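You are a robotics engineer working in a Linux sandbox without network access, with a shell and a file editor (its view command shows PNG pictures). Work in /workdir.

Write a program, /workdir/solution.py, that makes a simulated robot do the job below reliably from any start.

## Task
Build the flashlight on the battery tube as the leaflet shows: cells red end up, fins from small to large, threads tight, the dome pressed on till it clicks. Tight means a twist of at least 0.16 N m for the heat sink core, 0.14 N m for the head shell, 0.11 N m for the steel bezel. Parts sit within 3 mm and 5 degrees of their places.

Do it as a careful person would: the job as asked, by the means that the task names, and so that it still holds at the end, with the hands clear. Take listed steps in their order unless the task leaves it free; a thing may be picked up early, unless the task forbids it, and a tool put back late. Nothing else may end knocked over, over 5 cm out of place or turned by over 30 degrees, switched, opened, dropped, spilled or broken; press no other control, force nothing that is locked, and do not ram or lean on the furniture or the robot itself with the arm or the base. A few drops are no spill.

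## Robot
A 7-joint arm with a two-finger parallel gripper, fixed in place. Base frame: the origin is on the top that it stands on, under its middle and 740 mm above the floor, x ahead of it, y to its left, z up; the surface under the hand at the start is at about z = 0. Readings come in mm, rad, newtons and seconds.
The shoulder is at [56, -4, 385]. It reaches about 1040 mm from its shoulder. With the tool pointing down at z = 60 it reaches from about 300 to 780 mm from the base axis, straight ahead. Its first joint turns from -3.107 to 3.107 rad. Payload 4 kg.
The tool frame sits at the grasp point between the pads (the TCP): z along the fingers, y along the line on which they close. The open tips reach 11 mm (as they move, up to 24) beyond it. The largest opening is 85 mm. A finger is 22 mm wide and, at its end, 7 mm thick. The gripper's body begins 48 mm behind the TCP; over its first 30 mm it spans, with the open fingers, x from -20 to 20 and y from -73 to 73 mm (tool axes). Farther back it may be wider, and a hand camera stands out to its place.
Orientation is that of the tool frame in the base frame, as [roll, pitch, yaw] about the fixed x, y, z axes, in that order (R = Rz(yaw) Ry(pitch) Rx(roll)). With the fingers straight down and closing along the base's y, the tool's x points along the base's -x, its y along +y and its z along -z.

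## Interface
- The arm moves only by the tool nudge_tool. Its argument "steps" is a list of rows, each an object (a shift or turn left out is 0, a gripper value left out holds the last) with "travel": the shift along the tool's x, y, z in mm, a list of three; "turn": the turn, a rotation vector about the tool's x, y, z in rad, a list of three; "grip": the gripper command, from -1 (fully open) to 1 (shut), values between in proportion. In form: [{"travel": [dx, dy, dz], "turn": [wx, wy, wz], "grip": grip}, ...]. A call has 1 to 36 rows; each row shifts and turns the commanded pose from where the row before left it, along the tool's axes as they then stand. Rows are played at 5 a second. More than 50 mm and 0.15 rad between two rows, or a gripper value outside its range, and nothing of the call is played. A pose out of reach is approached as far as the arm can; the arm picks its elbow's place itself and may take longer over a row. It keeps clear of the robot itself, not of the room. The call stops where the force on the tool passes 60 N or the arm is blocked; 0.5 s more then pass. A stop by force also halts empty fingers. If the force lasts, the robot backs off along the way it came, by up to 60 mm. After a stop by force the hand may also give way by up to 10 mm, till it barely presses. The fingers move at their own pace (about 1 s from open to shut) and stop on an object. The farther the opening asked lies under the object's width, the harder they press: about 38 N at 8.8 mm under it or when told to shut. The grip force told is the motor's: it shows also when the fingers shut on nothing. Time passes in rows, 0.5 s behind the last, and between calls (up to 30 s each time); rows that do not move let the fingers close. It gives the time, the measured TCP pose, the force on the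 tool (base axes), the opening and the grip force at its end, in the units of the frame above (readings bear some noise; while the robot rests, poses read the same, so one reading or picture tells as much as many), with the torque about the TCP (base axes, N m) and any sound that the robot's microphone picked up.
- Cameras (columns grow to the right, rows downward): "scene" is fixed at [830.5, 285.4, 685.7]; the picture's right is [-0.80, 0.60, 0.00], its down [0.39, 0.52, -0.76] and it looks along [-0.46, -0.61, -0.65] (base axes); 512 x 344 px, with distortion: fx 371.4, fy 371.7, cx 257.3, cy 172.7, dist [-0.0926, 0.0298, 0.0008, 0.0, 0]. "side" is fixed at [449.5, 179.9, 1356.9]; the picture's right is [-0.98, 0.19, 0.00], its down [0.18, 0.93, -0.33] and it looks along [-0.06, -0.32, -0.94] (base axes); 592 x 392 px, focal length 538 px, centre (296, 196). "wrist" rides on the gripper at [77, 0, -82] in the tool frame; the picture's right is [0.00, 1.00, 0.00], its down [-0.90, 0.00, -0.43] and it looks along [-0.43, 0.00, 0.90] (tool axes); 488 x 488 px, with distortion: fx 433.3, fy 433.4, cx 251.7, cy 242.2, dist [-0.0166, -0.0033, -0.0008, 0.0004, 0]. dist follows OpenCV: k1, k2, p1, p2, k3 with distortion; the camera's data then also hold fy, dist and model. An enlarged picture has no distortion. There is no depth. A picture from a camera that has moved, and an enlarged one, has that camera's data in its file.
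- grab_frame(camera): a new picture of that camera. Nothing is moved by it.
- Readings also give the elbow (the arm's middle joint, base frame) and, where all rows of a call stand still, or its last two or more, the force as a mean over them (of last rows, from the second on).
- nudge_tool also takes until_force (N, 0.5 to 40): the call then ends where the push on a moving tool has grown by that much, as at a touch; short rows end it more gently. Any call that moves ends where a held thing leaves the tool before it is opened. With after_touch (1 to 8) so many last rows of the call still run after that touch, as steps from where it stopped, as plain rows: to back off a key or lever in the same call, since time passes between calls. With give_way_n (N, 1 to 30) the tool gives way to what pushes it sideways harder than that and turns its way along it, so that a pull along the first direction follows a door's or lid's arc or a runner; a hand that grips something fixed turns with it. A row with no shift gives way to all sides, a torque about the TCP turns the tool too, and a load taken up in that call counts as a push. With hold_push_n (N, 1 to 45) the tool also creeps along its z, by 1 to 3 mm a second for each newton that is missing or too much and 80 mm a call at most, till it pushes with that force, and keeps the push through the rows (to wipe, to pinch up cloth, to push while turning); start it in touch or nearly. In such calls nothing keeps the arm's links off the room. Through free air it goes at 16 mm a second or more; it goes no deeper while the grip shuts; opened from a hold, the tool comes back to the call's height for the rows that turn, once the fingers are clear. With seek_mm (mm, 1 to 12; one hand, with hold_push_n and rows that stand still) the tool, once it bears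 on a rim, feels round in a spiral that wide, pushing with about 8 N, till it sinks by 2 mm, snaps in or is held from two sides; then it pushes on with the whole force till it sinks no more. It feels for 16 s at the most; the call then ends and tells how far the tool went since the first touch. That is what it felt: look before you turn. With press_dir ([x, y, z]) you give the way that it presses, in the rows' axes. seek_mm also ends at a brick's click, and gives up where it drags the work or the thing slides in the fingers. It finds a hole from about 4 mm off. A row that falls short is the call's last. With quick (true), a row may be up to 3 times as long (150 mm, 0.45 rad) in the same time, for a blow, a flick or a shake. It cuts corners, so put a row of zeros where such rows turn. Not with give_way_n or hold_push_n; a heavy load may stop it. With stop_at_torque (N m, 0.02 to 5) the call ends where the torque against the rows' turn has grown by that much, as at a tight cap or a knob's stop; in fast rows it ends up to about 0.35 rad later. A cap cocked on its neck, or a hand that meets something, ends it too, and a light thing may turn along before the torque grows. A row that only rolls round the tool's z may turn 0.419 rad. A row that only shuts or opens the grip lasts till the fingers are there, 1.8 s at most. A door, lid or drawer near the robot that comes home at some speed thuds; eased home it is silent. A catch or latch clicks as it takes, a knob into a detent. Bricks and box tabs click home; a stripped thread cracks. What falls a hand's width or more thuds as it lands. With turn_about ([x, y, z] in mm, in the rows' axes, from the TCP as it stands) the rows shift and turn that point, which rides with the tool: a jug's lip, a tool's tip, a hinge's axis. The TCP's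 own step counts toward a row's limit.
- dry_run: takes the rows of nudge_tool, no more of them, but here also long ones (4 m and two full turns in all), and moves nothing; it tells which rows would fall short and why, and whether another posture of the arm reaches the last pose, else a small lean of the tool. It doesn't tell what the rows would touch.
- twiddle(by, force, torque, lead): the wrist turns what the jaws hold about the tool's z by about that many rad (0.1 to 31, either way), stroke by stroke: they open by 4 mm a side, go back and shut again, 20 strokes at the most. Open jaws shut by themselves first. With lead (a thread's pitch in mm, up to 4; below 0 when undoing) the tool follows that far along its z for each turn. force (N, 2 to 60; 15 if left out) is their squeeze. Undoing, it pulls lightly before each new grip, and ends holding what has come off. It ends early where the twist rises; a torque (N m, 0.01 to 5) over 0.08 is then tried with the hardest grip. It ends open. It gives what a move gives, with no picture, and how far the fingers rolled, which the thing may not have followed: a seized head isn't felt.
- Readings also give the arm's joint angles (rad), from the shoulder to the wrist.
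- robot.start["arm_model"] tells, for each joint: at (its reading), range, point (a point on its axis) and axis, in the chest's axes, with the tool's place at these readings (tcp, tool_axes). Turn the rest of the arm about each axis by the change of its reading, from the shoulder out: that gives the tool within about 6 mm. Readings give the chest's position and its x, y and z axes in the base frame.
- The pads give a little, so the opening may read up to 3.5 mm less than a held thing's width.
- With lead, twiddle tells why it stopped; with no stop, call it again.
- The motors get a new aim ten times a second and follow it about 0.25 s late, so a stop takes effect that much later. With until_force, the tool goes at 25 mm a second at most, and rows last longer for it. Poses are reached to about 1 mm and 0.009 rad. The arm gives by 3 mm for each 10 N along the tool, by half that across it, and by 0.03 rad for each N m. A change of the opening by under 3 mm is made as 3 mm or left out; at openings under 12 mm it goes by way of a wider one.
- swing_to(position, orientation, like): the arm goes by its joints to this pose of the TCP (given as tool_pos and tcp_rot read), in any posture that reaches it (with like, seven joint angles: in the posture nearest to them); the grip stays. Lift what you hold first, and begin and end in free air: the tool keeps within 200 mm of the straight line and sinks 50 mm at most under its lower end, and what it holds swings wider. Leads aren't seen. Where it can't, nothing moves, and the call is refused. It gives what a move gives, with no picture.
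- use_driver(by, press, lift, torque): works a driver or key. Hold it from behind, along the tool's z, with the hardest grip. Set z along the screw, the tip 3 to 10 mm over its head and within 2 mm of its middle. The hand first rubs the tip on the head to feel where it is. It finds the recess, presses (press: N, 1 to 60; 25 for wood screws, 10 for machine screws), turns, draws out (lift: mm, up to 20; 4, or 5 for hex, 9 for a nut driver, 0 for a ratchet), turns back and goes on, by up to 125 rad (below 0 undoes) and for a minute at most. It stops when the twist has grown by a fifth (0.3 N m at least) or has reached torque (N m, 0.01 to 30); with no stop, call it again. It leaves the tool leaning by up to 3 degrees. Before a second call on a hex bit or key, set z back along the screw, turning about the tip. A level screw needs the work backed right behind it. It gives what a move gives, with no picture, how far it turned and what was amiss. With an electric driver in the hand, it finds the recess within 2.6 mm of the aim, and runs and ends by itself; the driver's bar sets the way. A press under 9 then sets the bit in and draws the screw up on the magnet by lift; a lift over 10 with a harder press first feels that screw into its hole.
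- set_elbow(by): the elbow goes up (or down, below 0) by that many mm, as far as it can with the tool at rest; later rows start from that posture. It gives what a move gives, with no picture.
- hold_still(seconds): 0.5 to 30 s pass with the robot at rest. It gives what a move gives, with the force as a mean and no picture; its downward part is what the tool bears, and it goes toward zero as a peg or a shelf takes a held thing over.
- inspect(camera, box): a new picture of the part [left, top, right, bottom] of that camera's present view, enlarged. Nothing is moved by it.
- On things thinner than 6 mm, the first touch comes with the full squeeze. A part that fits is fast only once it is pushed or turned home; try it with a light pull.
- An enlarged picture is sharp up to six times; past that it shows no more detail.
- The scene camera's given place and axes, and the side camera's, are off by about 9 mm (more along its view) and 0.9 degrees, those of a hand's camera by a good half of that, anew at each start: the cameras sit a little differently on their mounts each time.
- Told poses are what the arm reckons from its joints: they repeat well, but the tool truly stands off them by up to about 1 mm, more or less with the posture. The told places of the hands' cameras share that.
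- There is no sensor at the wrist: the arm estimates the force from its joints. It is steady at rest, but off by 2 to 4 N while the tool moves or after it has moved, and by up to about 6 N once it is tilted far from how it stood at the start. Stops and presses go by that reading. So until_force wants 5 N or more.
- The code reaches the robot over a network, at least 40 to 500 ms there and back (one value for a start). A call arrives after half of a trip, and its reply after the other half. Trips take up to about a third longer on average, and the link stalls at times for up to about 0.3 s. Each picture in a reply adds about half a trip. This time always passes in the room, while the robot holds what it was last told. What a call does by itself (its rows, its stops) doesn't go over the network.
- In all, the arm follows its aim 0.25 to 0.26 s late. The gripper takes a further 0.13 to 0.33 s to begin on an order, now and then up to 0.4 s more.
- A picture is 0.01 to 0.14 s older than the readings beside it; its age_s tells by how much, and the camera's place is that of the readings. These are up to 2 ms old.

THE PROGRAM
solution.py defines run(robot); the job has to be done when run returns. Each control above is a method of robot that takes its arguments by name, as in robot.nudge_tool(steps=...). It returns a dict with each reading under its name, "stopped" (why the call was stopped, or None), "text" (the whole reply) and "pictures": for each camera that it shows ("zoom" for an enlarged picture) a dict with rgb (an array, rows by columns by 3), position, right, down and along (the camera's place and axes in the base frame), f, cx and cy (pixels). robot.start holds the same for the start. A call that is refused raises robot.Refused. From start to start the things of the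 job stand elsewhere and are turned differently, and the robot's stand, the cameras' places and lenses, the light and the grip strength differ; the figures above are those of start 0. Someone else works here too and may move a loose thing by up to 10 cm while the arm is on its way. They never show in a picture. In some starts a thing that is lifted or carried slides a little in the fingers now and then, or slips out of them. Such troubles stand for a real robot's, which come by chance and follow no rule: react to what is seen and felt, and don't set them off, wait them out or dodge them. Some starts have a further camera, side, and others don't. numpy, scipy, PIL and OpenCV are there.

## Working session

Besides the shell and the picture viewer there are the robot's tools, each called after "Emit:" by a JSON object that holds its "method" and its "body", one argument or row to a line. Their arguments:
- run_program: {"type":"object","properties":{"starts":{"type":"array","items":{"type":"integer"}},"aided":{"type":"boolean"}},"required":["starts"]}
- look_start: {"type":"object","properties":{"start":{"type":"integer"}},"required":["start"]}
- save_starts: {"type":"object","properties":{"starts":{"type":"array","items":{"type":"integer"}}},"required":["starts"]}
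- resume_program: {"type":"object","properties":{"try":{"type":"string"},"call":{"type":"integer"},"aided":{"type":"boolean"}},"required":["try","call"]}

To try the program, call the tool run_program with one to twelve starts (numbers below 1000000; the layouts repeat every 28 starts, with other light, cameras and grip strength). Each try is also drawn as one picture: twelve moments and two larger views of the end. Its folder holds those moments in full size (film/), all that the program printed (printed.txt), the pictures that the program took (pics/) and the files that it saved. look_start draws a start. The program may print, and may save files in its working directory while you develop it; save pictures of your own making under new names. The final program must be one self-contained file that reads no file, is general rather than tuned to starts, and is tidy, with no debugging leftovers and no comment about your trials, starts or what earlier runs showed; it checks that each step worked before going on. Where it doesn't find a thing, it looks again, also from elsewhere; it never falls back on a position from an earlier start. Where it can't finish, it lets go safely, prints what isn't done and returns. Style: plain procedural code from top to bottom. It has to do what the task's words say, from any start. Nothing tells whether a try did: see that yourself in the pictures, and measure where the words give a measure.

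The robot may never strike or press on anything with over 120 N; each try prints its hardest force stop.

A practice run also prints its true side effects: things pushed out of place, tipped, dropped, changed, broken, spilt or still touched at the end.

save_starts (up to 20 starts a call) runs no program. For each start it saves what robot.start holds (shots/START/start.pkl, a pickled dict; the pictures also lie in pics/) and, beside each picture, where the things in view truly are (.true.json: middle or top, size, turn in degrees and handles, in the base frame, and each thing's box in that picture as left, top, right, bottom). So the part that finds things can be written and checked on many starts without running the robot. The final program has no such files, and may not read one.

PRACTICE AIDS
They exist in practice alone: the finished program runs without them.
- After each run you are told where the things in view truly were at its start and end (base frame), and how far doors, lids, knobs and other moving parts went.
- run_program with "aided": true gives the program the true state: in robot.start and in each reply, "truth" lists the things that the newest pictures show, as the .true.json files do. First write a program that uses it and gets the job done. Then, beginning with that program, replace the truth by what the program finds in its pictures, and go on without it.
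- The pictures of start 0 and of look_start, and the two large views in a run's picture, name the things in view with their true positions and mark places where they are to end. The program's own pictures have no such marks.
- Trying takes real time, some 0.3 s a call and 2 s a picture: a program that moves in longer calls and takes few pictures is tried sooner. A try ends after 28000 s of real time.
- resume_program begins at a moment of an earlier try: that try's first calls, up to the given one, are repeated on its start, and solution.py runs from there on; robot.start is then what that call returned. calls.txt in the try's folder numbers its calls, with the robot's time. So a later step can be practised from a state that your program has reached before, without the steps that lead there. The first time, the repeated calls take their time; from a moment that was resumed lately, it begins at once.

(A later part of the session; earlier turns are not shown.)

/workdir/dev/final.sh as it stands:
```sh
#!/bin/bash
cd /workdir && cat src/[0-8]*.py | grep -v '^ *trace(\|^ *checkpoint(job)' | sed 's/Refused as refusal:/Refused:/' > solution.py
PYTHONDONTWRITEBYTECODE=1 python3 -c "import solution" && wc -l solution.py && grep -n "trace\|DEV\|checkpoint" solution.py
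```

```bash
cd /workdir; dev/final.sh; wc solution.py; sed -n 1,420p solution.py
```

```text
1900 solution.py
 1900 12418 95081 solution.py
"""Build the finned flashlight on its battery tube.

The wrist camera is first calibrated on the screws of the tube's base plate, then the bench is
surveyed. Every part is a solid of revolution, so one outline per part serves to find it, to measure
it in the fingers and to check its seat. Units are mm, rad and N; a part's pose is the middle of its
underside and its axis, a tool pose is the TCP and a rotation matrix.
"""
from types import SimpleNamespace

import cv2
import numpy as np
from scipy.optimize import least_squares
from scipy.spatial.transform import Rotation

UP = np.array([0.0, 0.0, 1.0])
DOWNWARD = np.diag([-1.0, 1.0, -1.0])

# The arm and its hand.
SHOULDER = np.array([60.0, 0.0, 384.7])
UPPER_ARM, FOREARM, HAND = 420.8, 314.3, 309.5
JOINT_LOW = np.array([-3.05, -2.19, -3.05, 0.04, -3.05, -2.04, -3.05])
JOINT_HIGH = np.array([3.05, 2.19, 3.05, 2.53, 3.05, 2.04, 3.05])
CAMERA_PLACE = np.array([77.0, 0.0, -82.0])
CAMERA_AXES = Rotation.from_euler("zy", [90, -25.5], degrees=True).as_matrix()
WIDE_OPEN = 85.0
TIP_REACH = ([0, 10, 21, 32.5, 42.3, 53.2, 64.4, 74.5, 85], [23.8, 24.2, 24.1, 23.3, 22.2, 20.5, 17.8, 15, 11])

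# The tube on its base plate; heights are over the bench.
SCREWS = np.array([[43, 39, 10], [-43, 39, 10], [-43, -39, 10], [43, -39, 10.0]])
POCKET_RADIUS, POCKET_FLOOR, TUBE_TOP = 11.5, 16.0, 85.3
MAT_TOP, LEAFLET_SLOPE = 6.0, 2.5
TUBE_ON_BENCH, BACK_WALL, SIDE_WALL = np.array([-18.0, 59.0, 0.0]), -348.0, -620.0

# The robot's own base plate, which overhangs the bench, and the post on it.
PEDESTAL = np.array([[x, y, 100.0] for x in (-82, 121) for y in (-136, 210)])
PEDESTAL_GAP, POST = 62.0, np.array([-45.0, 175.0, 0.0])

# Colours as log(red / green), log(blue / green) and log(brightness / the bench's): low and high limits.
PAINTS = {
    "wood": ((0.03, -0.37, -1.1), (0.17, -0.12, 0.6)),
    "mat": ((-0.5, 0.04, -1.6), (-0.2, 0.22, 0.3)),
    "yellow": ((-0.05, -2.5, -1.3), (0.45, -0.38, 0.9)),
    "red": ((0.34, -0.55, -1.5), (2.0, 0.2, 0.6)),
    "copper": ((0.19, -0.7, -1.3), (0.8, -0.14, 0.9)),
    "green": ((-1.8, -1.5, -1.6), (-0.13, -0.12, 0.6)),
    "blue": ((-1.4, 0.28, -1.8), (-0.2, 1.4, 0.4)),
    "white": ((-0.13, -0.13, -0.25), (0.07, 0.08, 1.0)),
    "grey": ((-0.22, -0.12, -1.0), (0.07, 0.11, 0.4)),
    "glass": ((-0.3, -0.14, -0.9), (-0.02, 0.17, 0.4)),
    "metal": ((-0.2, -0.15, -1.0), (0.12, 0.15, 1.2)),
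    "black": ((-0.26, -0.15, -4.0), (0.15, 0.3, -0.5)),
}

# Outlines as (radius, height, paint of the face that follows), from the underside outward, up and back.
# A paint that ends in "~" marks a corner that shows no edge.
OUTLINES = {
    "tube": [(0, 10, "~"), (25.3, 10, "black~"), (25.3, 76.2, ""), (23.8, 76.6, "metal"), (23.7, 84, ""),
             (23, 85, ""), (21.9, 85, ""), (21.7, 16, "~"), (0, 16, "")],
    "cell": [(0, 0, ""), (9.2, 0.2, "yellow"), (9.2, 53.1, "red"), (9.2, 58.8, "yellow"), (9.2, 64.3, "yellow"),
             (7.6, 65, "red"), (3.4, 65, ""), (0, 65, "")],
    "board": [(0, 0, "green"), (6, 0, "yellow"), (17, 0, "green"), (20.6, 0, ""), (20.6, 2, "~"),
              (20.3, 2.2, "yellow"), (18, 2.2, "green"), (9.6, 2.2, "~"), (9.6, 12.5, "black"), (3, 12.5, "~"),
              (2.7, 14, "yellow"), (0, 14, "")],
    "core": [(0, 9.2, ""), (24.1, 9.2, "black"), (24, 0, "black"), (27, 0.2, "black"), (27, 12.4, "black~"),
             (26.5, 13, "black"), (17, 13, "metal"), (17, 64, ""), (16.3, 64.3, "metal~"), (16.3, 70.9, ""),
             (14.3, 71, ""), (13.4, 70, "~"), (13.4, 66.7, ""), (0, 66.7, "")],
    "dimmer": [(17.6, 0.5, "blue"), (25.7, 0, "blue"), (25.8, 9, "blue"), (24.8, 10, "blue"), (18.4, 10, "blue"),
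               (17.6, 9, "blue")],
    "spacer": [(17.7, 0, "black"), (22, 0.6, "black"), (22, 4.3, "black"), (21.4, 5, "black~"), (18.2, 5, "~"),
               (17.6, 4.3, "black")],
    "small fin": [(17.5, 0.9, "copper~"), (23.4, 0, ""), (23.4, 7.8, "copper"), (18.4, 8, ""), (17.5, 7.1, "")],
    "medium fin": [(17.5, 0.9, "copper~"), (26.1, 0, ""), (26.1, 7.8, "copper"), (18.4, 8, ""), (17.5, 7.1, "")],
    "large fin": [(17.5, 0.9, "copper~"), (28.9, 0, ""), (28.9, 7.8, "copper"), (18.4, 8, ""), (17.5, 7.1, "")],
    "pill": [(0, 0, "yellow"), (13, 0.7, "yellow"), (13, 9.3, ""), (11.5, 11, "white"), (2.4, 11, "~"),
             (1.6, 14, "yellow~"), (0, 14.5, "")],
    "centring ring": [(4, 0, "white~"), (8, 0.6, "grey"), (8, 4.1, ""), (7.2, 5, "white"), (4.8, 5, ""),
                      (3.9, 4.1, "")],
    "shell": [(17.3, 0.7, "black"), (23.6, 0.5, "black"), (23.6, 8, "black~"), (28.7, 22, "black~"),
              (28.6, 30, "black"), (26.6, 30, "metal"), (26.6, 37.2, ""), (25.5, 38.2, ""), (24.6, 38, "black"),
              (24.6, 24, "black~"), (17.3, 9, "black~")],
    "reflector": [(8.7, 0.6, ""), (12, 0.3, ""), (23.9, 20.2, ""), (23.8, 32.3, ""), (22.6, 32.3, ""),
                  (8.7, 5.3, "")],
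    "gasket": [(21.4, 3.3, "green~"), (24.4, 3, "green~"), (24.4, 0, "green~"), (26.2, 0, "green"),
               (26.2, 7.8, "green"), (24.4, 7.5, "green"), (24.6, 4.5, "green"), (21.4, 4.7, "")],
    "lens": [(0, 0, ""), (23.3, 0.5, ""), (23.6, 6, ""), (20, 7.2, "glass~"), (0, 11, "")],
    "lens on stand": [(0, -7.5, ""), (17.8, -7.5, ""), (17.8, -0.1, "grey"), (0, -0.1, ""), (0, 0, ""),
                      (23.3, 0.5, ""), (23.6, 6, "mat"), (20, 6, "~"), (0, 11, "")],
    "bezel": [(27, 0.3, "metal"), (29.6, 0.3, ""), (29.6, 27.9, ""), (27.6, 30, "metal"), (22.2, 30, ""),
              (21.4, 29.1, ""), (21.4, 24.3, ""), (27, 24.3, "~")],
    "dome": [(0, 0, "white"), (21.5, 0.5, "grey"), (21.5, 5.5, "~"), (24, 5.5, "grey"), (23.9, 22.3, "white~"),
             (22.5, 26, "white~"), (19.8, 28.7, "white~"), (15, 30.3, "white~"), (0, 33, "")],
}

# Plain rings are the same either way up.
REVERSIBLE = ("dimmer", "spacer", "small fin", "medium fin", "large fin", "centring ring", "gasket")

# The parts in the leaflet's order, the heights of their stands, and the order in which they are looked for.
ORDER = ["cell", "cell", "cell", "board", "core", "dimmer", "spacer", "small fin", "spacer", "medium fin", "spacer",
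         "large fin", "pill", "centring ring", "shell", "reflector", "gasket", "lens", "bezel", "dome"]
STANDS = {"spacer": 14, "small fin": 14, "medium fin": 14, "large fin": 14, "centring ring": 14, "gasket": 11,
          "lens": 14}
SEARCH_ORDER = [("board", "dimmer", "gasket", "small fin", "medium fin", "large fin", "spacer"),
                ("cell", "pill", "core", "shell", "reflector", "bezel", "dome", "lens"), ("centring ring",)]

# How well a part has to match: its paint, and its edges and half its paint together. Dark parts show little of either.
LEAST_MATCH = dict.fromkeys(ORDER, (0.25, 0.9)) | {"cell": (0.24, 0.66), "core": (0.15, 0.68), "shell": (0.05, 0.6),
                                                   "spacer": (0.25, 0.82), "lens": (0.5, 0.85), "bezel": (0.15, 0.68)}

# Per grip: the width between the pads, the fingertips' height over the part's underside, and the squeeze in mm.
GRIPS = {"cell": (18.4, 57, 9), "board": (19.2, 5.5, 9), "core": (34, 40, 9), "dimmer": (51.6, 2, 9),
         "spacer": (44, 0.7, 9), "small fin": (46.8, 1.5, 9), "medium fin": (52.2, 1.5, 9),
         "large fin": (57.8, 1.5, 9), "pill": (26, 4.5, 9), "centring ring": (16, 0.8, 4), "shell": (57.4, 15, 9),
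         "reflector": (47.8, 24, 5), "gasket": (7.7, 0, 7.7), "gasket on stand": (52.4, -3.8, 1.7),
         "lens": (47.2, 1.2, 9), "bezel": (59.2, 8, 9), "dome": (48, 10, 5), "cell ends": (65, 0, 9),
         "core ends": (71, 0, 9), "board rim": (41.2, 0, 9)}
HOVER = 60.0

# How far the fingers may slant against a part as it is fitted, and the rings that slide down the core.
SLANTS = dict.fromkeys(ORDER, 0.27) | {"core": 0.1, "shell": 0.1, "bezel": 0.1,
                                       "centring ring": 0.15, "gasket": 0.15, "lens": 0.15}
SLIDERS = ("dimmer", "spacer", "small fin", "medium fin", "large fin")

# Heights of each part's underside: seated, where it first meets the work, and where the hand can lower it no further.
SEATS = {"cell": (16, 85.3, 31.5), "board": (81, 85.3, 81), "core": (76.6, 85.3, 81.9), "dimmer": (89.6, 147.6, 89.6),
         "spacer": (99.6, 147.6, 99.6), "small fin": (104.6, 147.6, 104.6), "medium fin": (117.6, 147.6, 117.6),
         "large fin": (130.6, 147.6, 130.6), "pill": (143.2, 147.6, 143.2), "centring ring": (154.2, 157.7, 154.2),
         "shell": (139.4, 159, 144.7), "reflector": (154.1, 177.6, 154.1), "gasket": (183.1, 186.4, 184.4),
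         "lens": (187.8, 191.1, 189.9), "bezel": (170, 199.4, 175.1), "dome": (194.6, 200, 195.9)}

# The least twist of each thread, in N m.
THREADS = {"core": 0.16, "shell": 0.14, "bezel": 0.11}


# ---------------------------------------------------------------- geometry

def unit(vector):
    return np.asarray(vector, float) / np.linalg.norm(vector)


def turned(rotation_vector):
    return Rotation.from_rotvec(rotation_vector).as_matrix()


def about_y(angle):
    return turned([0, angle, 0])


def about_z(angle):
    return turned([0, 0, angle])


def angle_between(a, b):
    return float(np.arccos(np.clip(np.dot(a, b), -1, 1)))


def frame_of(axis):
    """The rotation that takes the vertical to this axis by the shortest way."""
    hinge = np.cross(UP, axis)
    if np.linalg.norm(hinge) < 1e-9:
        return np.eye(3) if axis[2] > 0 else DOWNWARD
    return turned(unit(hinge) * angle_between(UP, axis))


def tip_reach(opening):
    return float(np.interp(opening, *TIP_REACH))


def joints_for(pos, rot, margin=0.05):
    """Joint angles for a tool pose with the elbow straight up, or None if it is out of reach."""
    wrist = pos - HAND * rot[:, 2] - SHOULDER
    cosine = (wrist @ wrist - UPPER_ARM ** 2 - FOREARM ** 2) / (2 * UPPER_ARM * FOREARM)
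    if cosine > 0.975:
        return None
    q1, q4 = np.arctan2(wrist[1], wrist[0]), np.arccos(max(cosine, -1))
    q2 = np.arctan2(np.hypot(*wrist[:2]), wrist[2]) - np.arctan2(FOREARM * np.sin(q4), UPPER_ARM + FOREARM * np.cos(q4))
    rest = (about_z(q1) @ about_y(q2 + q4)).T @ rot @ np.diag([-1, -1, 1])
    side = 1 if rest[0, 2] >= 0 else -1
    q5 = -np.arctan2(side * rest[1, 2], side * rest[0, 2])
    q6 = side * np.arccos(np.clip(rest[2, 2], -1, 1))
    q7 = -np.arctan2(side * rest[2, 1], -side * rest[2, 0])
    joints = np.array([q1, q2, 0, q4, q5, q6, q7])
    return joints if np.all(joints > JOINT_LOW + margin) and np.all(joints < JOINT_HIGH - margin) else None


def pose_for(joints):
    upper = about_z(joints[0]) @ about_y(joints[1])
    fore = upper @ about_z(-joints[2]) @ about_y(joints[3])
    rot = fore @ about_z(-joints[4]) @ about_y(joints[5]) @ about_z(-joints[6]) @ np.diag([-1, -1, 1])
    return SHOULDER + UPPER_ARM * upper[:, 2] + FOREARM * fore[:, 2] + HAND * rot[:, 2], rot


# ---------------------------------------------------------------- moving the arm

def heed(job, reply):
    """Take over the readings of a reply."""
    job.pos = np.array(reply["tool_pos"])
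    job.rot = Rotation.from_euler("xyz", reply["tcp_rot"]).as_matrix()
    job.joints = np.array(reply["joint angles"])
    job.opening = reply["gripper_width"]
    job.heard += " ".join(line for line in reply["text"].splitlines() if line.startswith("heard"))
    return reply


def lose_aim(job):
    """After a stop the commanded pose is known only roughly, from where the tool stands."""
    job.aim, job.aim_known = (job.pos, job.rot), False


def grip_value(opening):
    return float(np.clip(1 - 2 * opening / WIDE_OPEN, -1, 1))


def between(start, end, step=45.0, turn=0.14):
    """Poses on the straight way from start (left out) to end."""
    spin = Rotation.from_matrix(start[1].T @ end[1]).as_rotvec()
    count = int(max(1, np.ceil(np.linalg.norm(end[0] - start[0]) / step), np.ceil(np.linalg.norm(spin) / turn)))
    return [(start[0] + (end[0] - start[0]) * share, start[1] @ turned(spin * share))
            for share in np.arange(1, count + 1) / count]


def follow(job, poses, opening=None, **options):
    """Run through the poses, one row each, till the end or a stop."""
    for first in range(0, len(poses), 36):
        rows = []
        for pos, rot in poses[first:first + 36]:
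            rows.append({"travel": (job.aim[1].T @ (pos - job.aim[0])).round(4).tolist(),
                         "turn": Rotation.from_matrix(job.aim[1].T @ rot).as_rotvec().round(6).tolist()})
            job.aim = (pos, rot)
        if opening is not None:
            rows[0]["grip"] = grip_value(opening)
        reply = heed(job, job.robot.nudge_tool(steps=rows, **options))
        if reply["stopped"] or np.linalg.norm(job.pos - job.aim[0]) > 15:
            lose_aim(job)
            break
    return reply


def shift(job, offset, step=45.0, **options):
    return follow(job, between(job.aim, (job.aim[0] + offset, job.aim[1]), step), **options)


def set_jaws(job, opening):
    return heed(job, job.robot.nudge_tool(steps=[{"grip": grip_value(opening)}]))


def reset_posture(job, slack):
    """Bring the elbow up with the tool in place, which also makes the commanded pose known again."""
    pos, rot = job.aim
    joints = joints_for(pos, rot, 0)
    drift = 0 if joints is None else np.abs(joints - job.joints).max()
    if joints is None or drift < slack and (job.aim_known or slack > 0.3):
        return
    rise = max(60 * drift - headroom(job, joint_way(job.joints, joints)), 0)
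    if rise and (drift < 0.5 or joints_for(pos + rise * UP, rot, 0) is None or shift(job, rise * UP)["stopped"]):
        return
    goal, joints = job.aim, joints_for(*job.aim, 0)
    swung = swing(job, goal, joints)
    if not swung and drift > 2:
        unwind(job, goal, joints)
    elif not swung:
        heed(job, job.robot.set_elbow(by=300))
    sink(job, rise)


def unwind(job, pose, joints):
    """Reach a posture that is too far for one swing: stretch the wrist nearly straight and turn it over by stages."""
    stretched = [np.r_[arm[:4], wrist[4], np.copysign(0.3, job.joints[5]), wrist[6]]
                 for arm, wrist in ((job.joints, job.joints), (joints, job.joints), (joints, joints))]
    for stage in [stretched[0], *np.linspace(stretched[1], stretched[2], 9), (stretched[2] + 2 * joints) / 3]:
        swing(job, pose_for(stage), stage)
    if not swing(job, pose, joints):
        follow(job, between(job.aim, pose))


def swing(job, pose, joints):
    """Go to a pose by the joints, in the posture nearest to these; False if that is refused."""
    try:
        reply = job.robot.swing_to(position=pose[0].tolist(), like=joints.tolist(),
                                   orientation=Rotation.from_matrix(pose[1]).as_euler("xyz").tolist())
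    except job.robot.Refused:
        return False
    job.aim, job.aim_known = pose, True
    if heed(job, reply)["stopped"]:
        lose_aim(job)
    return True


def joint_way(start, goal):
    count = int(np.abs(goal - start).max() / 0.03) + 2
    return [pose_for(start + (goal - start) * share) for share in np.linspace(0, 1, count)]


def plan_way(job, pos, rot):
    """The way over everything to a pose: the room under it, the rise before it, the fall after it, and its poses."""
    ends = [{lift: joints_for(p + lift * UP, r, 0) for lift in range(0, 331, 30)} for p, r in (job.aim, (pos, rot))]
    ends[0] = {lift: joints for lift, joints in ends[0].items() if joints is not None} or {0: job.joints}
    best = (-np.inf, 0, 0, [(pos, rot)])
    for rise, fall in sorted(((a, b) for a in ends[0] for b in ends[1] if ends[1][b] is not None), key=sum):
        way = joint_way(ends[0][rise], ends[1][fall])
        room = headroom(job, way[::2], best[0])
        if room > best[0]:
            best = (room, rise, fall, way)
        if room > 25:
            break
    return best


def as_rows(start, way):
    """Poses along a finely sampled way, one for each row."""
    poses = [start]
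    for pose, following in zip(way, way[1:] + [None]):
        if following is None or len(between(poses[-1], following)) > 1:
            poses += between(poses[-1], pose)
    return poses[1:]


def sink(job, depth):
    """Go straight down, feeling the way wherever there is little room."""
    close = np.clip(15 - headroom(job, [(job.aim[0] - depth * UP, job.aim[1])]), 0, depth)
    if depth > close and shift(job, (close - depth) * UP)["stopped"]:
        return
    if close:
        shift(job, -close * UP, 10, until_force=10)


def travel(job, pos, rot, opening=None):
    """Go to a pose over everything that is in the way: up, across and down.

    The arm lets its elbow sink as the hand turns, so the way is taken in short legs.
    """
    if joints_for(pos, rot, 0) is None:
        return False
    if opening is not None and abs(opening - job.opening) > 3:
        set_jaws(job, opening)
    room, rise, fall, way = plan_way(job, pos, rot)
    if room < min(-150, headroom(job, [job.aim]) - 5):
        return False
    if rise and shift(job, rise * UP)["stopped"]:
        return False
    reset_posture(job, 0.7)
    poses, care = as_rows(job.aim, way), {"until_force": 15} if room < 0 else {}
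    for leg in np.array_split(np.arange(len(poses)), 1 + len(poses) // 11):
        stopped = follow(job, [poses[index] for index in leg], **care)["stopped"]
        if stopped or np.linalg.norm(job.pos - poses[leg[-1]][0]) > 15:
            return False
        reset_posture(job, 0.4 if leg[-1] < len(poses) - 1 else 0.15)
    sink(job, fall)
    return np.linalg.norm(job.pos - pos) < 8


# ---------------------------------------------------------------- pictures

def as_view(picture):
    """A picture as a pinhole view: eye, axes (right, down, along) and lens matrix."""
    lens = np.array([[picture["f"], 0, picture["cx"]], [0, picture.get("fy", picture["f"]), picture["cy"]], [0, 0, 1]])
    rgb = np.ascontiguousarray(picture["rgb"])
    if picture.get("dist") is not None:
        rgb = cv2.undistort(rgb, lens, np.array(picture["dist"], float))
    left, _, right = np.linalg.svd(np.stack([picture["right"], picture["down"], picture["along"]], 1))
    told = (np.array(picture["position"], float), left @ right)
    return SimpleNamespace(rgb=rgb, lens=lens, told=told, eye=told[0], axes=told[1], tool=None, maps={})


def forget_maps(views):
    for view in views:
        view.maps.clear()


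def remount(told, error):
    """A camera's true place and axes, from the told ones and the error of its mount."""
    return told[0] + told[1] @ error[:3], told[1] @ turned(error[3:6])


def project(view, points):
    local = (points - view.eye) @ view.axes @ view.lens.T
    return local[..., :2] / np.maximum(local[..., 2:], 1)


def ray_to_level(view, pixel, z):
    ray = view.axes @ np.linalg.solve(view.lens, [pixel[0], pixel[1], 1])
    return view.eye + ray * (z - view.eye[2]) / ray[2]


def sheet(centre, yaw, half_size, grain):
    """A level raster round a centre; its matrix takes (column, row, 1) to base x, y."""
    count = (2 * np.array(half_size) / grain).astype(int) + 1
    steps = about_z(yaw)[:2, :2] * grain
    return SimpleNamespace(size=tuple(count.tolist()), grain=grain,
                           matrix=np.column_stack([steps, centre[:2] - steps @ (count - 1) / 2]))


def on_sheet(raster, points):
    return (points[..., :2] - raster.matrix[:, 2]) @ raster.matrix[:, :2] / raster.grain ** 2


def off_sheet(raster, cells):
    return np.asarray(cells, float) @ raster.matrix[:, :2].T + raster.matrix[:, 2]


def flatten(view, image, raster, z):
    """An image of this view, laid out on the raster at height z."""
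    plane = np.vstack([raster.matrix, [0, 0, z]]) - np.outer(view.eye, [0, 0, 1])
    return cv2.warpPerspective(image, view.lens @ view.axes.T @ plane, raster.size,
                               flags=cv2.INTER_LINEAR | cv2.WARP_INVERSE_MAP)


def eye_offset(job):
    """The camera's told place lies off the told TCP by a steady shift in the base frame."""
    return np.median(job.eye_offsets, 0)


def look(job, point=None, span=None):
    """A wrist picture, enlarged to show span mm round the point if one is given."""
    size = job.camera.rgb.shape[0]
    middle, half = np.full(2, size / 2), size / 2 - 1
    if point is not None:
        eye, axes = remount((job.pos + job.rot @ CAMERA_PLACE, job.rot @ CAMERA_AXES), job.mount_error)
        local = job.camera.lens @ axes.T @ (point - eye)
        half = np.clip(span / 2 * job.camera.lens[0, 0] / local[2], size / 12, half)
        middle = np.clip(local[:2] / local[2], half, size - half)
```

```bash
cd /workdir; sed -n 420,900p solution.py
```

```text
        middle = np.clip(local[:2] / local[2], half, size - half)
    left, top, side = int(middle[0] - half), int(middle[1] - half), int(2 * half)
    view = as_view(job.robot.inspect(camera="wrist", box=[left, top, left + side, top + side])["pictures"]["zoom"])
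    rot = view.told[1] @ CAMERA_AXES.T
    job.eye_offsets.append(view.told[0] - rot @ CAMERA_PLACE - job.pos)
    view.eye, view.axes = remount(view.told, job.mount_error)
    view.eye = view.eye - eye_offset(job)
    view.tool = (view.told[0] - eye_offset(job) - rot @ CAMERA_PLACE, rot)
    view.opening, view.balance = job.opening, job.balance
    return view


def camera_pose(point, distance, rot):
    """The tool pose with this rotation whose camera looks at the point from that far."""
    return point - rot @ (CAMERA_PLACE + distance * CAMERA_AXES[:, 2]), rot


def clear_of_base(pos, rot):
    return all(np.linalg.norm((p - SHOULDER)[:2]) > 185 for p in (pos, pos + rot @ CAMERA_PLACE))


def viewpoints(job, point, distance):
    """Poses that look at the point, the steepest and nearest first."""
    straight_down = DOWNWARD @ about_y(-np.arcsin(CAMERA_AXES[0, 2]))
    for lean in (0, 0.17, 0.32, 0.47, 0.62, 0.8):
        choices = []
        for bearing in np.arange(0, 6.28, np.pi / 6) if lean else [0]:
            for spin in np.arange(0, 6.28, np.pi / 6):
                pose = camera_pose(point, distance, about_z(bearing) @ about_y(lean) @ about_z(spin) @ straight_down)
                joints = joints_for(*pose, 0.12)
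                if joints is not None and clear_of_base(*pose) and headroom(job, [pose]) > 20:
                    choices.append((np.abs(joints - job.joints).sum() + 0.5 * abs(joints[6]), pose))
        yield from (pose for _, pose in sorted(choices, key=lambda choice: choice[0])[:2])


def fly_over(job, point, distance):
    """Bring the camera that far from the point, as straight above it as can be."""
    return any(travel(job, *pose, WIDE_OPEN) for pose in viewpoints(job, point, distance))


# ---------------------------------------------------------------- measuring a part in pictures

def make_shape(outline, clear):
    """Sample points of a solid of revolution: on its edges, on its painted faces, and its section."""
    corners = np.array([corner[:2] for corner in outline], float)
    radius, height = corners.max(0)
    shape = SimpleNamespace(radius=radius, height=height, corners=corners, flanks=[], paints=[])
    shape.section = np.zeros((int(height * 5) + 8, int(radius * 5) + 5), np.uint8)
    cv2.fillPoly(shape.section, [(corners * 5 + [0, 3]).round().astype(np.int32)], int(not clear))
    shape.section = cv2.erode(shape.section, np.ones((3, 3)))
    sides = np.roll(corners, -1, 0) - corners
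    normals = sides[:, ::-1] * [1, -1] / np.linalg.norm(sides, axis=1, keepdims=True)
    edges, faces = [], [np.zeros((0, 3))]
    for index, (r, h, paint) in enumerate(outline):
        if r > 0:
            edges += [(*point, *normals[index - 1], *normals[index], "~" not in paint)
                      for point in ring(r, h, int(24 + 2 * r))]
        length = np.linalg.norm(sides[index])
        rungs = corners[index] + np.outer((np.arange(int(length / 2) + 1) + 0.5) / (int(length / 2) + 1), sides[index])
        if normals[index, 0] > 0.3 and length > 1.9:
            shape.flanks += [(*rung, *normals[index]) for rung in rungs]
        for rung in rungs[len(rungs) // 4 % 2::2] if paint.strip("~") else []:
            faces.append(ring(*rung, int(6 + rung[0] * min(length, 4) / 4)))
            shape.paints += [paint.strip("~")] * len(faces[-1])
    shape.edges, shape.faces = np.array(edges), np.vstack(faces)
    shape.flanks, shape.paints = np.array(shape.flanks), np.array(shape.paints, str)
    return shape


def ring(r, h, count):
    angles = np.arange(count) * 2 * np.pi / count + h
    return np.stack([r * np.cos(angles), r * np.sin(angles), np.full(count, float(h))], 1)


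SHAPES = {name: make_shape(outline, "lens" in name) for name, outline in OUTLINES.items()}


def span_of(shape):
    return np.hypot(2 * shape.radius, shape.height)


def hull_points(shape, pose):
    local = np.vstack([ring(r, h, 12) for r, h in shape.corners])
    return pose[0] + local @ frame_of(pose[1]).T


def hidden_by(shape, pose, points, eye):
    """Which points this solid hides from the eye."""
    frame = frame_of(pose[1])
    local, eye = ((points - pose[0]) @ frame).astype(np.float32), (eye - pose[0]) @ frame
    rays = (eye - local) / np.linalg.norm(eye - local, axis=1, keepdims=True)
    near = np.maximum(np.linalg.norm(local - [0, 0, shape.height / 2], axis=1) - span_of(shape) / 2, 0)
    steps = near[:, None] + np.arange(0.7, span_of(shape), 0.8)
    x, y, z = (local[:, i, None] + steps * rays[:, i, None] for i in range(3))
    return cv2.remap(shape.section, np.float32(np.hypot(x, y) * 5), np.float32(z * 5 + 3), cv2.INTER_NEAREST).any(1)


def finger_mask(view):
    if "fingers" not in view.maps:
        mask = view.maps["fingers"] = np.zeros(view.rgb.shape[:2], np.uint8)
        half, tip = view.opening / 2, tip_reach(view.opening)
        for side in (1, -1):
            corners = np.array([(x * a, side * (half + y), tip + z) for a in (1, -1) for x, y, z in
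                                ((13, -1.5, 2), (13, 9, 2), (13, 16, -9), (16, -1.5, -45), (20, 36, -55))])
            pixels = project(view, view.tool[0] + corners @ view.tool[1].T)
            cv2.fillConvexPoly(mask, cv2.convexHull(pixels.round().astype(np.int32)), 1)
    return view.maps["fingers"]


def in_sight(view, points, solids):
    """Which points lie in the picture, hidden neither by the fingers nor by the solids."""
    pixels = project(view, points)
    seen = ((pixels > 3) & (pixels < view.rgb.shape[0] - 4)).all(1)
    if view.tool:
        column, row = np.clip(pixels, 0, view.rgb.shape[0] - 1).astype(int).T
        between_pads = np.abs((points - view.tool[0]) @ view.tool[1][:, 1]) < view.opening / 2 - 1
        seen &= (finger_mask(view)[row, column] == 0) | between_pads
    for shape, pose in solids:
        if seen.any():
            seen[seen] = ~hidden_by(shape, pose, points[seen], view.eye)
    return seen


def contour(view, shape, pose, solids):
    """The visible edge and silhouette points of a part, with their tangents."""
    frame = frame_of(pose[1])
    eye = (view.eye - pose[0]) @ frame
    corners, normals, sharp = shape.edges[:, :3], shape.edges[:, 3:7], shape.edges[:, 7] > 0
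    outward = corners * [1, 1, 0] / np.hypot(*corners.T[:2])[:, None]
    facing = normals[:, ::2] * ((eye - corners) * outward).sum(1)[:, None] + normals[:, 1::2] * (eye - corners)[:, 2:]
    shows = (facing.max(1) > 0) & (sharp | (facing.min(1) < 0))
    points, tangents = [corners[shows]], [np.cross(UP, outward[shows])]
    r, h, normal_r, normal_h = shape.flanks.T
    cosine = (normal_r * r - normal_h * (eye[2] - h)) / (normal_r * np.hypot(*eye[:2]) + 1e-9)
    grazed = np.abs(cosine) < 1
    for side in (1, -1):
        angle = np.arctan2(eye[1], eye[0]) + side * np.arccos(np.clip(cosine, -1, 1))
        points.append(np.stack([r * np.cos(angle), r * np.sin(angle), h], 1)[grazed])
        tangents.append(np.stack([-normal_h * np.cos(angle), -normal_h * np.sin(angle), normal_r], 1)[grazed])
    points, tangents = pose[0] + np.vstack(points) @ frame.T, np.vstack(tangents) @ frame.T
    seen = in_sight(view, points, [(shape, pose), *solids])
    return points[seen], tangents[seen]


def colours(view):
    """The three colour values that PAINTS speaks of, as three images."""
    if "colours" not in view.maps:
        red, green, blue = np.moveaxis(np.log(cv2.GaussianBlur(view.rgb.astype(np.float32), (0, 0), 0.7) + 6), -1, 0)
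        values = np.float32([red - green - view.balance[0], blue - green - view.balance[1], (red + green + blue) / 3])
        samples = values[:, ::4, ::4].reshape(3, -1).T
        wood, mat = (samples[((samples > low) & (samples < high))[:, :2].all(1), 2]
                     for low, high in (PAINTS["wood"], PAINTS["mat"]))
        bench = np.concatenate([wood, mat + 0.28])
        values[2] -= np.percentile(bench, 65) if len(bench) > 700 else np.log(175)
        view.maps["colours"] = values
    return view.maps["colours"]


def paint_map(view, paint, window=np.s_[:, :]):
    """How well each pixel in the window matches a paint, from 0 to 1."""
    inside = [np.minimum(values[window] - low, high - values[window]) / softness
              for values, low, high, softness in zip(colours(view), *PAINTS[paint], (0.08, 0.08, 0.25))]
    return np.clip(np.min(inside, 0) + 0.5, 0, 1)


def edge_field(rgb):
    """Thin edges as vectors at twice the angle of their normal, at most 1 long."""
    smooth = cv2.GaussianBlur(np.sqrt(rgb.astype(np.float32) + 4), (0, 0), 1.0)
    gx, gy = cv2.Sobel(smooth, -1, 1, 0), cv2.Sobel(smooth, -1, 0, 1)
    field = np.dstack([(gx * gx - gy * gy).sum(-1), 2 * (gx * gy).sum(-1)])
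    power = np.hypot(field[..., 0], field[..., 1]) + 1e-9
    angle = np.arctan2(field[..., 1], field[..., 0]) / 2
    y, x = np.indices(power.shape, np.float32)
    ridge = np.ones(power.shape, bool)
    for side in (1, -1):
        ridge &= power >= cv2.remap(power, x + side * np.cos(angle), y + side * np.sin(angle), cv2.INTER_LINEAR)
    strength = np.sqrt(power)
    noise = max(np.percentile(strength, 35), 0.12)
    return field * (ridge * np.clip((strength / noise - 2) / 4, 0, 1) / power)[..., None].astype(np.float32)


def edge_map(view, blur, window=np.s_[:, :]):
    if "edges" not in view.maps:
        view.maps["edges"] = edge_field(view.rgb)
    return cv2.GaussianBlur(view.maps["edges"][window], (0, 0), blur) * np.float32(2.4 * blur)


def pixels_per_mm(view, point):
    return view.lens[0, 0] / max((point - view.eye) @ view.axes[:, 2], 1)


def pixel_motion(view, points, pivot, moves):
    """The pixels of points and how each of the six moves (a shift and a turn about the pivot) displaces them."""
    pixels = project(view, points)
    shifted = points[None] + 0.01 * (moves[:, None, :3] + np.cross(moves[:, None, 3:], points - pivot))
    return pixels.astype(np.float32), ((project(view, shifted) - pixels) * 100).astype(np.float32)


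def probes_for(view, shape, pose, solids, pivot, moves, blur_mm):
    """The edge and paint probes of one view, and what its edges tell about the six moves."""
    blur = max(blur_mm * pixels_per_mm(view, pivot), 0.8)
    points, tangents = contour(view, shape, pose, solids)
    if len(points) < 12:
        return [], np.zeros((6, 6))
    pixels, motion = pixel_motion(view, points, pivot, moves)
    corner = np.float32(np.maximum(pixels.min(0) - 9 * blur - 5, 0).round())
    (left, top), (right, bottom) = corner.astype(int), (pixels.max(0) + 9 * blur + 5).astype(int)
    window = np.s_[top:bottom, left:right]
    along = project(view, points + 0.01 * tangents) - project(view, points)
    normal = np.arctan2(along[:, 1], along[:, 0]) + np.pi / 2
    doubled = np.float32([np.cos(2 * normal), np.sin(2 * normal)]).T
    probes = [(edge_map(view, blur, window), pixels - corner, motion, doubled)]
    across = (motion * np.stack([np.cos(normal), np.sin(normal)], 1)).sum(-1) / blur
    faces = pose[0] + shape.faces @ frame_of(pose[1]).T
    seen = in_sight(view, faces, [(shape, pose), *solids])
    for paint in sorted(set(shape.paints[seen])):
        pixels, motion = pixel_motion(view, faces[seen & (shape.paints == paint)], pivot, moves)
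        image = cv2.GaussianBlur(paint_map(view, paint, window), (0, 0), blur if blur_mm > 0.5 else 0.3)
        probes.append((image, pixels - corner, motion, None))
    return probes, across @ across.T / len(points)


def rate(probes, trials):
    """For each trial move the mean match of the edges and of the paint."""
    sums, counts = np.zeros((2, len(trials))), np.zeros((2, 1))
    for image, pixels, motion, normals in probes:
        spots = pixels + (trials.astype(np.float32) @ motion.reshape(6, -1)).reshape(len(trials), -1, 2)
        values = cv2.remap(image, spots, None, cv2.INTER_LINEAR)
        if normals is not None:
            x, y = values[..., 0], values[..., 1]
            values = np.tanh(1.5 * np.maximum(2 * (x * normals[:, 0] + y * normals[:, 1]) - np.sqrt(x * x + y * y), 0))
        sums[int(normals is None)] += values.sum(1)
        counts[int(normals is None)] += len(pixels)
    return sums / np.maximum(counts, 1)


def fit_pose(shape, pose, views, spread, frame=np.eye(3), solids=(), finest=0.2):
    """Fit a part to the pictures from a pose that is good to about spread (three shifts and turns in frame).

    Gives the pose and how well its edges and its paint match, each from 0 to 1.
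    """
    random = np.random.default_rng(0)
    spread, drift = np.array(spread, float), np.zeros(6)
    blur_mm = max(0.6 * max(np.median(spread[:3]), np.median(spread[3:]) * shape.radius / 2), 2 * finest)
    draws = ((120, 2.0), (40, 1.0), (30, 0.6), (30, 0.3))
    while True:
        pivot = pose[0] + pose[1] * shape.height * 0.7
        moves = np.kron(np.eye(2), frame.T) * spread[:, None]
        moves[:, 3:] -= np.outer(moves[:, 3:] @ pose[1], pose[1])
        looks = [probes_for(view, shape, pose, solids, pivot, moves, blur_mm) for view in views]
        probes = [probe for found, _ in looks for probe in found]
        if not probes:
            return SimpleNamespace(pose=pose, edges=0.0, paint=0.0)
        whiten = np.linalg.cholesky(np.linalg.inv(sum(known for _, known in looks) / len(looks) * 2 + np.eye(6)))
        best = np.zeros(6)
        for count, size in draws:
            noise = random.standard_normal((count, 6)) @ whiten.T * size
            trials = best + np.vstack([noise, -noise])
            edges, paint = rate(probes, trials)
            merit = edges + min(0.5, blur_mm ** 2) * paint - 0.004 * ((drift + trials) ** 2).sum(1)
            best = trials[np.argsort(-merit)[:3 if count > 50 else 10]].mean(0)
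        drift, draws = drift + best, ((30, 1.0), (30, 0.6), (30, 0.35), (30, 0.2))
        step = best @ moves
        pose = (pivot + step[:3] + turned(step[3:]) @ (pose[0] - pivot), turned(step[3:]) @ pose[1])
        if blur_mm <= finest:
            edges, paint = rate(probes, best[None])[:, 0]
            return SimpleNamespace(pose=pose, edges=edges, paint=paint if len(shape.paints) else edges)
        blur_mm = max(blur_mm / 1.7, finest)


# ---------------------------------------------------------------- keeping clear of things

def box_points(x, y, z, pitch):
    """Points on the faces of a box and of its mirror image across the plane y = 0."""
    ticks = [np.linspace(low, high, int((high - low) / pitch) + 2) for low, high in (x, y, z)]
    points = np.stack(np.meshgrid(*ticks), -1).reshape(-1, 3)
    points = points[(np.isclose(points, points.min(0)) | np.isclose(points, points.max(0))).any(1)]
    return np.vstack([points, points * [1, -1, 1]])


def finger_points(opening, pitch=4):
    half, tip = opening / 2, tip_reach(opening)
    return np.vstack([box_points((-11, 11), (half, half + 7), (tip - 10, tip), pitch),
                      box_points((-11, 11), (half, half + 14), (tip - 42, tip - 10), 2 * pitch)])


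def hand_points(opening):
    half, tip = opening / 2, tip_reach(opening)
    return np.vstack([box_points((-16, 16), (half, half + 32), (tip - 62, tip - 42), 14),
                      box_points((-20, 20), (0, 73), (-100, -48), 16),
                      box_points((65, 102), (0, 15), (-105, -64), 16),
                      box_points((35, 80), (0, 48), (-170, -105), 25),
                      box_points((-55, 45), (0, 45), (-355, -85), 30)])


def height_over(job, heights, points):
    """How far each point is above a height map of the bench."""
    cells = np.clip(on_sheet(job.ground, points).round().astype(int), 0, np.array(job.ground.size) - 1)
    return points[..., 2] - heights[cells[..., 1], cells[..., 0]]


def headroom(job, poses, floor=-np.inf):
    """The least room under the hand and what it holds in these poses; gives up once it is under floor."""
    points = np.vstack([finger_points(job.opening, 12), hand_points(job.opening)])
    if job.held:
        points = np.vstack([points, hull_points(job.held.shape, job.held.in_hand)])
    least = np.inf
    for pos, rot in poses:
        least = min(least, height_over(job, job.skyline, pos + points @ rot.T).min())
        if least < floor:
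            break
    return least


def votes(job, views, images, z):
    """All over the bench at height z: the sum of the views' images, and how many of the views see the place."""
    hits = sum(flatten(view, image * (1 - finger_mask(view)), job.ground, z) for view, image in zip(views, images))
    return hits, sum(flatten(view, np.float32(1 - finger_mask(view)), job.ground, z) for view in views)


def bareness(view, window=np.s_[:, :]):
    return np.maximum(paint_map(view, "wood", window), paint_map(view, "mat", window))


def floor_under(job, points):
    return points[..., 2] - height_over(job, job.floor, points)


def on_floor(job, place):
    spot = np.array([place[0], place[1], 0.0])
    return spot + floor_under(job, spot) * UP


def map_bench(job, views):
    """Make the height maps of the bench.

    The floor has the mats, the plate and the leaflet, clutter all else that stands out, and bulk its large areas.
    """
    hits, seen = votes(job, views, [paint_map(view, "mat") for view in views], MAT_TOP)
    mask = cv2.morphologyEx(np.uint8(hits > 0.5 * seen + 0.1), cv2.MORPH_OPEN, np.ones((3, 3)))
    job.floor = np.zeros(mask.shape, np.float32)
    for rim in cv2.findContours(mask, cv2.RETR_EXTERNAL, cv2.CHAIN_APPROX_SIMPLE)[0]:
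        if cv2.contourArea(rim) * job.ground.grain ** 2 > 15000:
            cv2.fillConvexPoly(job.floor, cv2.boxPoints(cv2.minAreaRect(rim)).round().astype(np.int32), MAT_TOP)
    raise_to(job, job.floor, job.tube + SCREWS * [1.19, 1.21, 1] @ about_z(job.plate_yaw).T)
    raise_to(job, job.floor, job.tube + ring(39, 24, 24))

    hits, seen = votes(job, views, [bareness(view) ** 3 for view in views], 4)
    covered = cv2.morphologyEx(np.uint8(hits <= 0.5 * seen), cv2.MORPH_CLOSE, np.ones((3, 3)))
    job.bulk = cv2.morphologyEx(covered, cv2.MORPH_OPEN, np.ones((60, 60))) * 999.0
    job.clutter = cv2.morphologyEx(covered, cv2.MORPH_OPEN, np.ones((4, 4))) * np.float32(22)
    back = job.ground.size[1] // 2 - 30
    leaning = np.cumsum(job.bulk[back::-1] > 0, 0) * LEAFLET_SLOPE * job.ground.grain
    job.floor[back::-1] = np.maximum(job.floor[back::-1], np.minimum(leaning, 320))
    raise_to(job, job.clutter, job.tube + ring(70, 0, 16), erase=True)


def raise_to(job, heights, points, margin=0, erase=False):
    """Raise a height map to the top of these points all over their outline; or clear it there."""
    outline = cv2.convexHull(on_sheet(job.ground, points).round().astype(np.int32))
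    mask = cv2.fillConvexPoly(np.zeros(heights.shape, np.uint8), outline, 1)
    if margin:
        cv2.polylines(mask, [outline], True, 1, int(2 * margin / job.ground.grain))
    heights[mask > 0] = 0 if erase else np.maximum(heights[mask > 0], points[:, 2].max())


def widened(job, heights, margin):
    size = 2 * int(margin / job.ground.grain) + 1
    return cv2.dilate(heights, cv2.getStructuringElement(cv2.MORPH_ELLIPSE, (size, size)))


def known_heights(job, without=None):
    """The floor with the walls, the emptied stands and all the known parts but one."""
    heights = np.maximum(job.floor, np.maximum(job.walls, job.stack))
    for points in job.stands:
        raise_to(job, heights, points)
    for item in job.loose:
        if item is not without and item is not job.held:
            raise_to(job, heights, hull_points(item.shape, item.pose))
    return heights


def add_to_stack(job, name, seat):
    job.built.append(new_item(name, SHAPES[name], (seat, UP)))
    for r, h in SHAPES[name].corners:
        raise_to(job, job.stack, seat + ring(r, h, 24))


def update_skyline(job):
    heights = np.maximum(known_heights(job), np.maximum(job.clutter, 75 * (job.clutter > 0)))
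    job.skyline = widened(job, heights, 16)


# ---------------------------------------------------------------- the bench and the tube

def find_mats(views):
    """Middle and heading of the work place: along the two blue mats, with its +y toward the robot."""
    raster = sheet(np.zeros(2), 0, (1100, 1100), 5)
    blue = np.zeros(raster.size[::-1], np.uint8)
    for view in views:
        r, g, b = np.moveaxis(view.rgb.astype(float) + 1, -1, 0)
        blue |= flatten(view, np.uint8((b > 1.3 * r) & (g > 1.2 * r) & (b > 60) & (b < 1.5 * g)), raster, MAT_TOP)
    blue = cv2.morphologyEx(blue, cv2.MORPH_CLOSE, np.ones((5, 5)))
    boxes = [cv2.minAreaRect(rim) for rim in cv2.findContours(blue, cv2.RETR_EXTERNAL, cv2.CHAIN_APPROX_SIMPLE)[0]]
    boxes = [box for box in boxes if 100 < min(box[1]) * raster.grain < 330]
    middles = [off_sheet(raster, box[0]) for box in sorted(boxes, key=lambda box: -min(box[1]))]
    for a, b in ((a, b) for i, a in enumerate(middles) for b in middles[:i]):
        if 300 < np.linalg.norm(a - b) < 560:
            along = b - a if a[0] * b[1] > a[1] * b[0] else a - b
            return np.append((a + b) / 2, 0), np.arctan2(along[1], along[0])
    return None


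def find_work_place(job):
    """Find the mats with the scene camera, or else with a sweep of the wrist camera."""
    views = [as_view(job.robot.start["pictures"]["scene"])]
    place = find_mats(views)
    if place is None:
        heading = np.arctan2(job.pos[1], job.pos[0])
        spots = [about_z(heading + 0.4 * step) @ [reach, 0, 0] for step in range(-2, 3) for reach in (400, 650)]
        place = find_mats(survey(job, spots, 560))
    if place is None:
        raise RuntimeError("the work place was not found")
    lay_out(job, *place)


def lay_out(job, middle, heading):
    """Set the bench's frame, with the walls, the robot's base and a cautious guess at how high things stand."""
    job.middle, job.heading = middle, heading
    job.ground = sheet(middle, heading, (720, 420), 2)
    along, forward = np.meshgrid(np.linspace(-720, 720, job.ground.size[0]), np.linspace(-420, 420, job.ground.size[1]))
    job.walls = np.float32(999 * ((forward < BACK_WALL) | (along < SIDE_WALL)))
    job.stack = np.zeros_like(job.walls)
    for points in (PEDESTAL, SHOULDER + ring(60, 60, 16), POST + ring(50, 999, 16)):
        raise_to(job, job.walls, points)
    job.skyline = np.maximum(np.clip((-80 - forward) * LEAFLET_SLOPE, 100, 300), job.walls)


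def bench_point(job, along, forward, z=0.0):
    return job.middle + about_z(job.heading) @ [along, forward, z]


def find_screws(view, centre, yaws, reach):
    """The base plate near centre: its middle, its yaw and the pixels of the screws that show."""
    raster = sheet(centre, 0, (reach + 70, reach + 70), 0.4)
    grey = flatten(view, view.rgb.astype(np.float32).mean(-1), raster, SCREWS[0, 2])
    radii = np.hypot(*np.mgrid[-14:15, -14:15]) * raster.grain
    head = np.interp(radii, [0, 1.3, 2.5, 3.3, 4.1, 5.1], [0, 0, 1, 1, 0.42, 0.88]).astype(np.float32)
    match = np.pad(cv2.matchTemplate(grey, head, cv2.TM_CCOEFF_NORMED), 14)
    loose = np.maximum(cv2.dilate(match, np.ones((9, 9))), 0.3)
    span, best = int(reach / raster.grain), (0, None, None)
    for yaw in yaws:
        cells = on_sheet(raster, centre + SCREWS @ about_z(yaw).T).round().astype(int)
        total = sum(loose[y - span:y + span + 1, x - span:x + span + 1] for x, y in cells)
        _, score, _, place = cv2.minMaxLoc(cv2.GaussianBlur(total, (0, 0), 1.5))
        best = max(best, (score, yaw, cells + place - span), key=lambda entry: entry[0])
    _, yaw, cells = best
    pixels = {}
    for index, (x, y) in enumerate(cells):
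        _, score, _, place = cv2.minMaxLoc(match[y - 6:y + 7, x - 6:x + 7])
        x, y = x - 6 + place[0], y - 6 + place[1]
        if score > 0.6:
            cross = (match[y, x - 1:x + 2], match[y - 1:y + 2, x])
            peak = np.clip([(c - a) / (2 * (2 * b - a - c) + 1e-6) for a, b, c in cross], -1, 1) + (x, y)
            pixels[index] = project(view, np.append(off_sheet(raster, peak), SCREWS[0, 2]))
    return np.append(off_sheet(raster, cells.mean(0)), 0), yaw, pixels


def find_plate(job):
    for along, forward in ((0, 58), (0, 20), (-70, 70), (70, 70), (0, 130), (0, -40)):
        spot = bench_point(job, along, forward)
        if fly_over(job, spot, 430):
            view = look(job, spot, 290)
            centre, yaw, pixels = find_screws(view, spot, job.heading + np.arange(-1.57, 1.57, 0.03), 80)
            if len(pixels) == 4 or len(pixels) == 3 and forward != 58:
                return centre, yaw, view, pixels
    raise RuntimeError("the battery tube was not found")


def calibrate(job):
    """Find the tube and the error of the camera's mount together, from the plate's screws.
```

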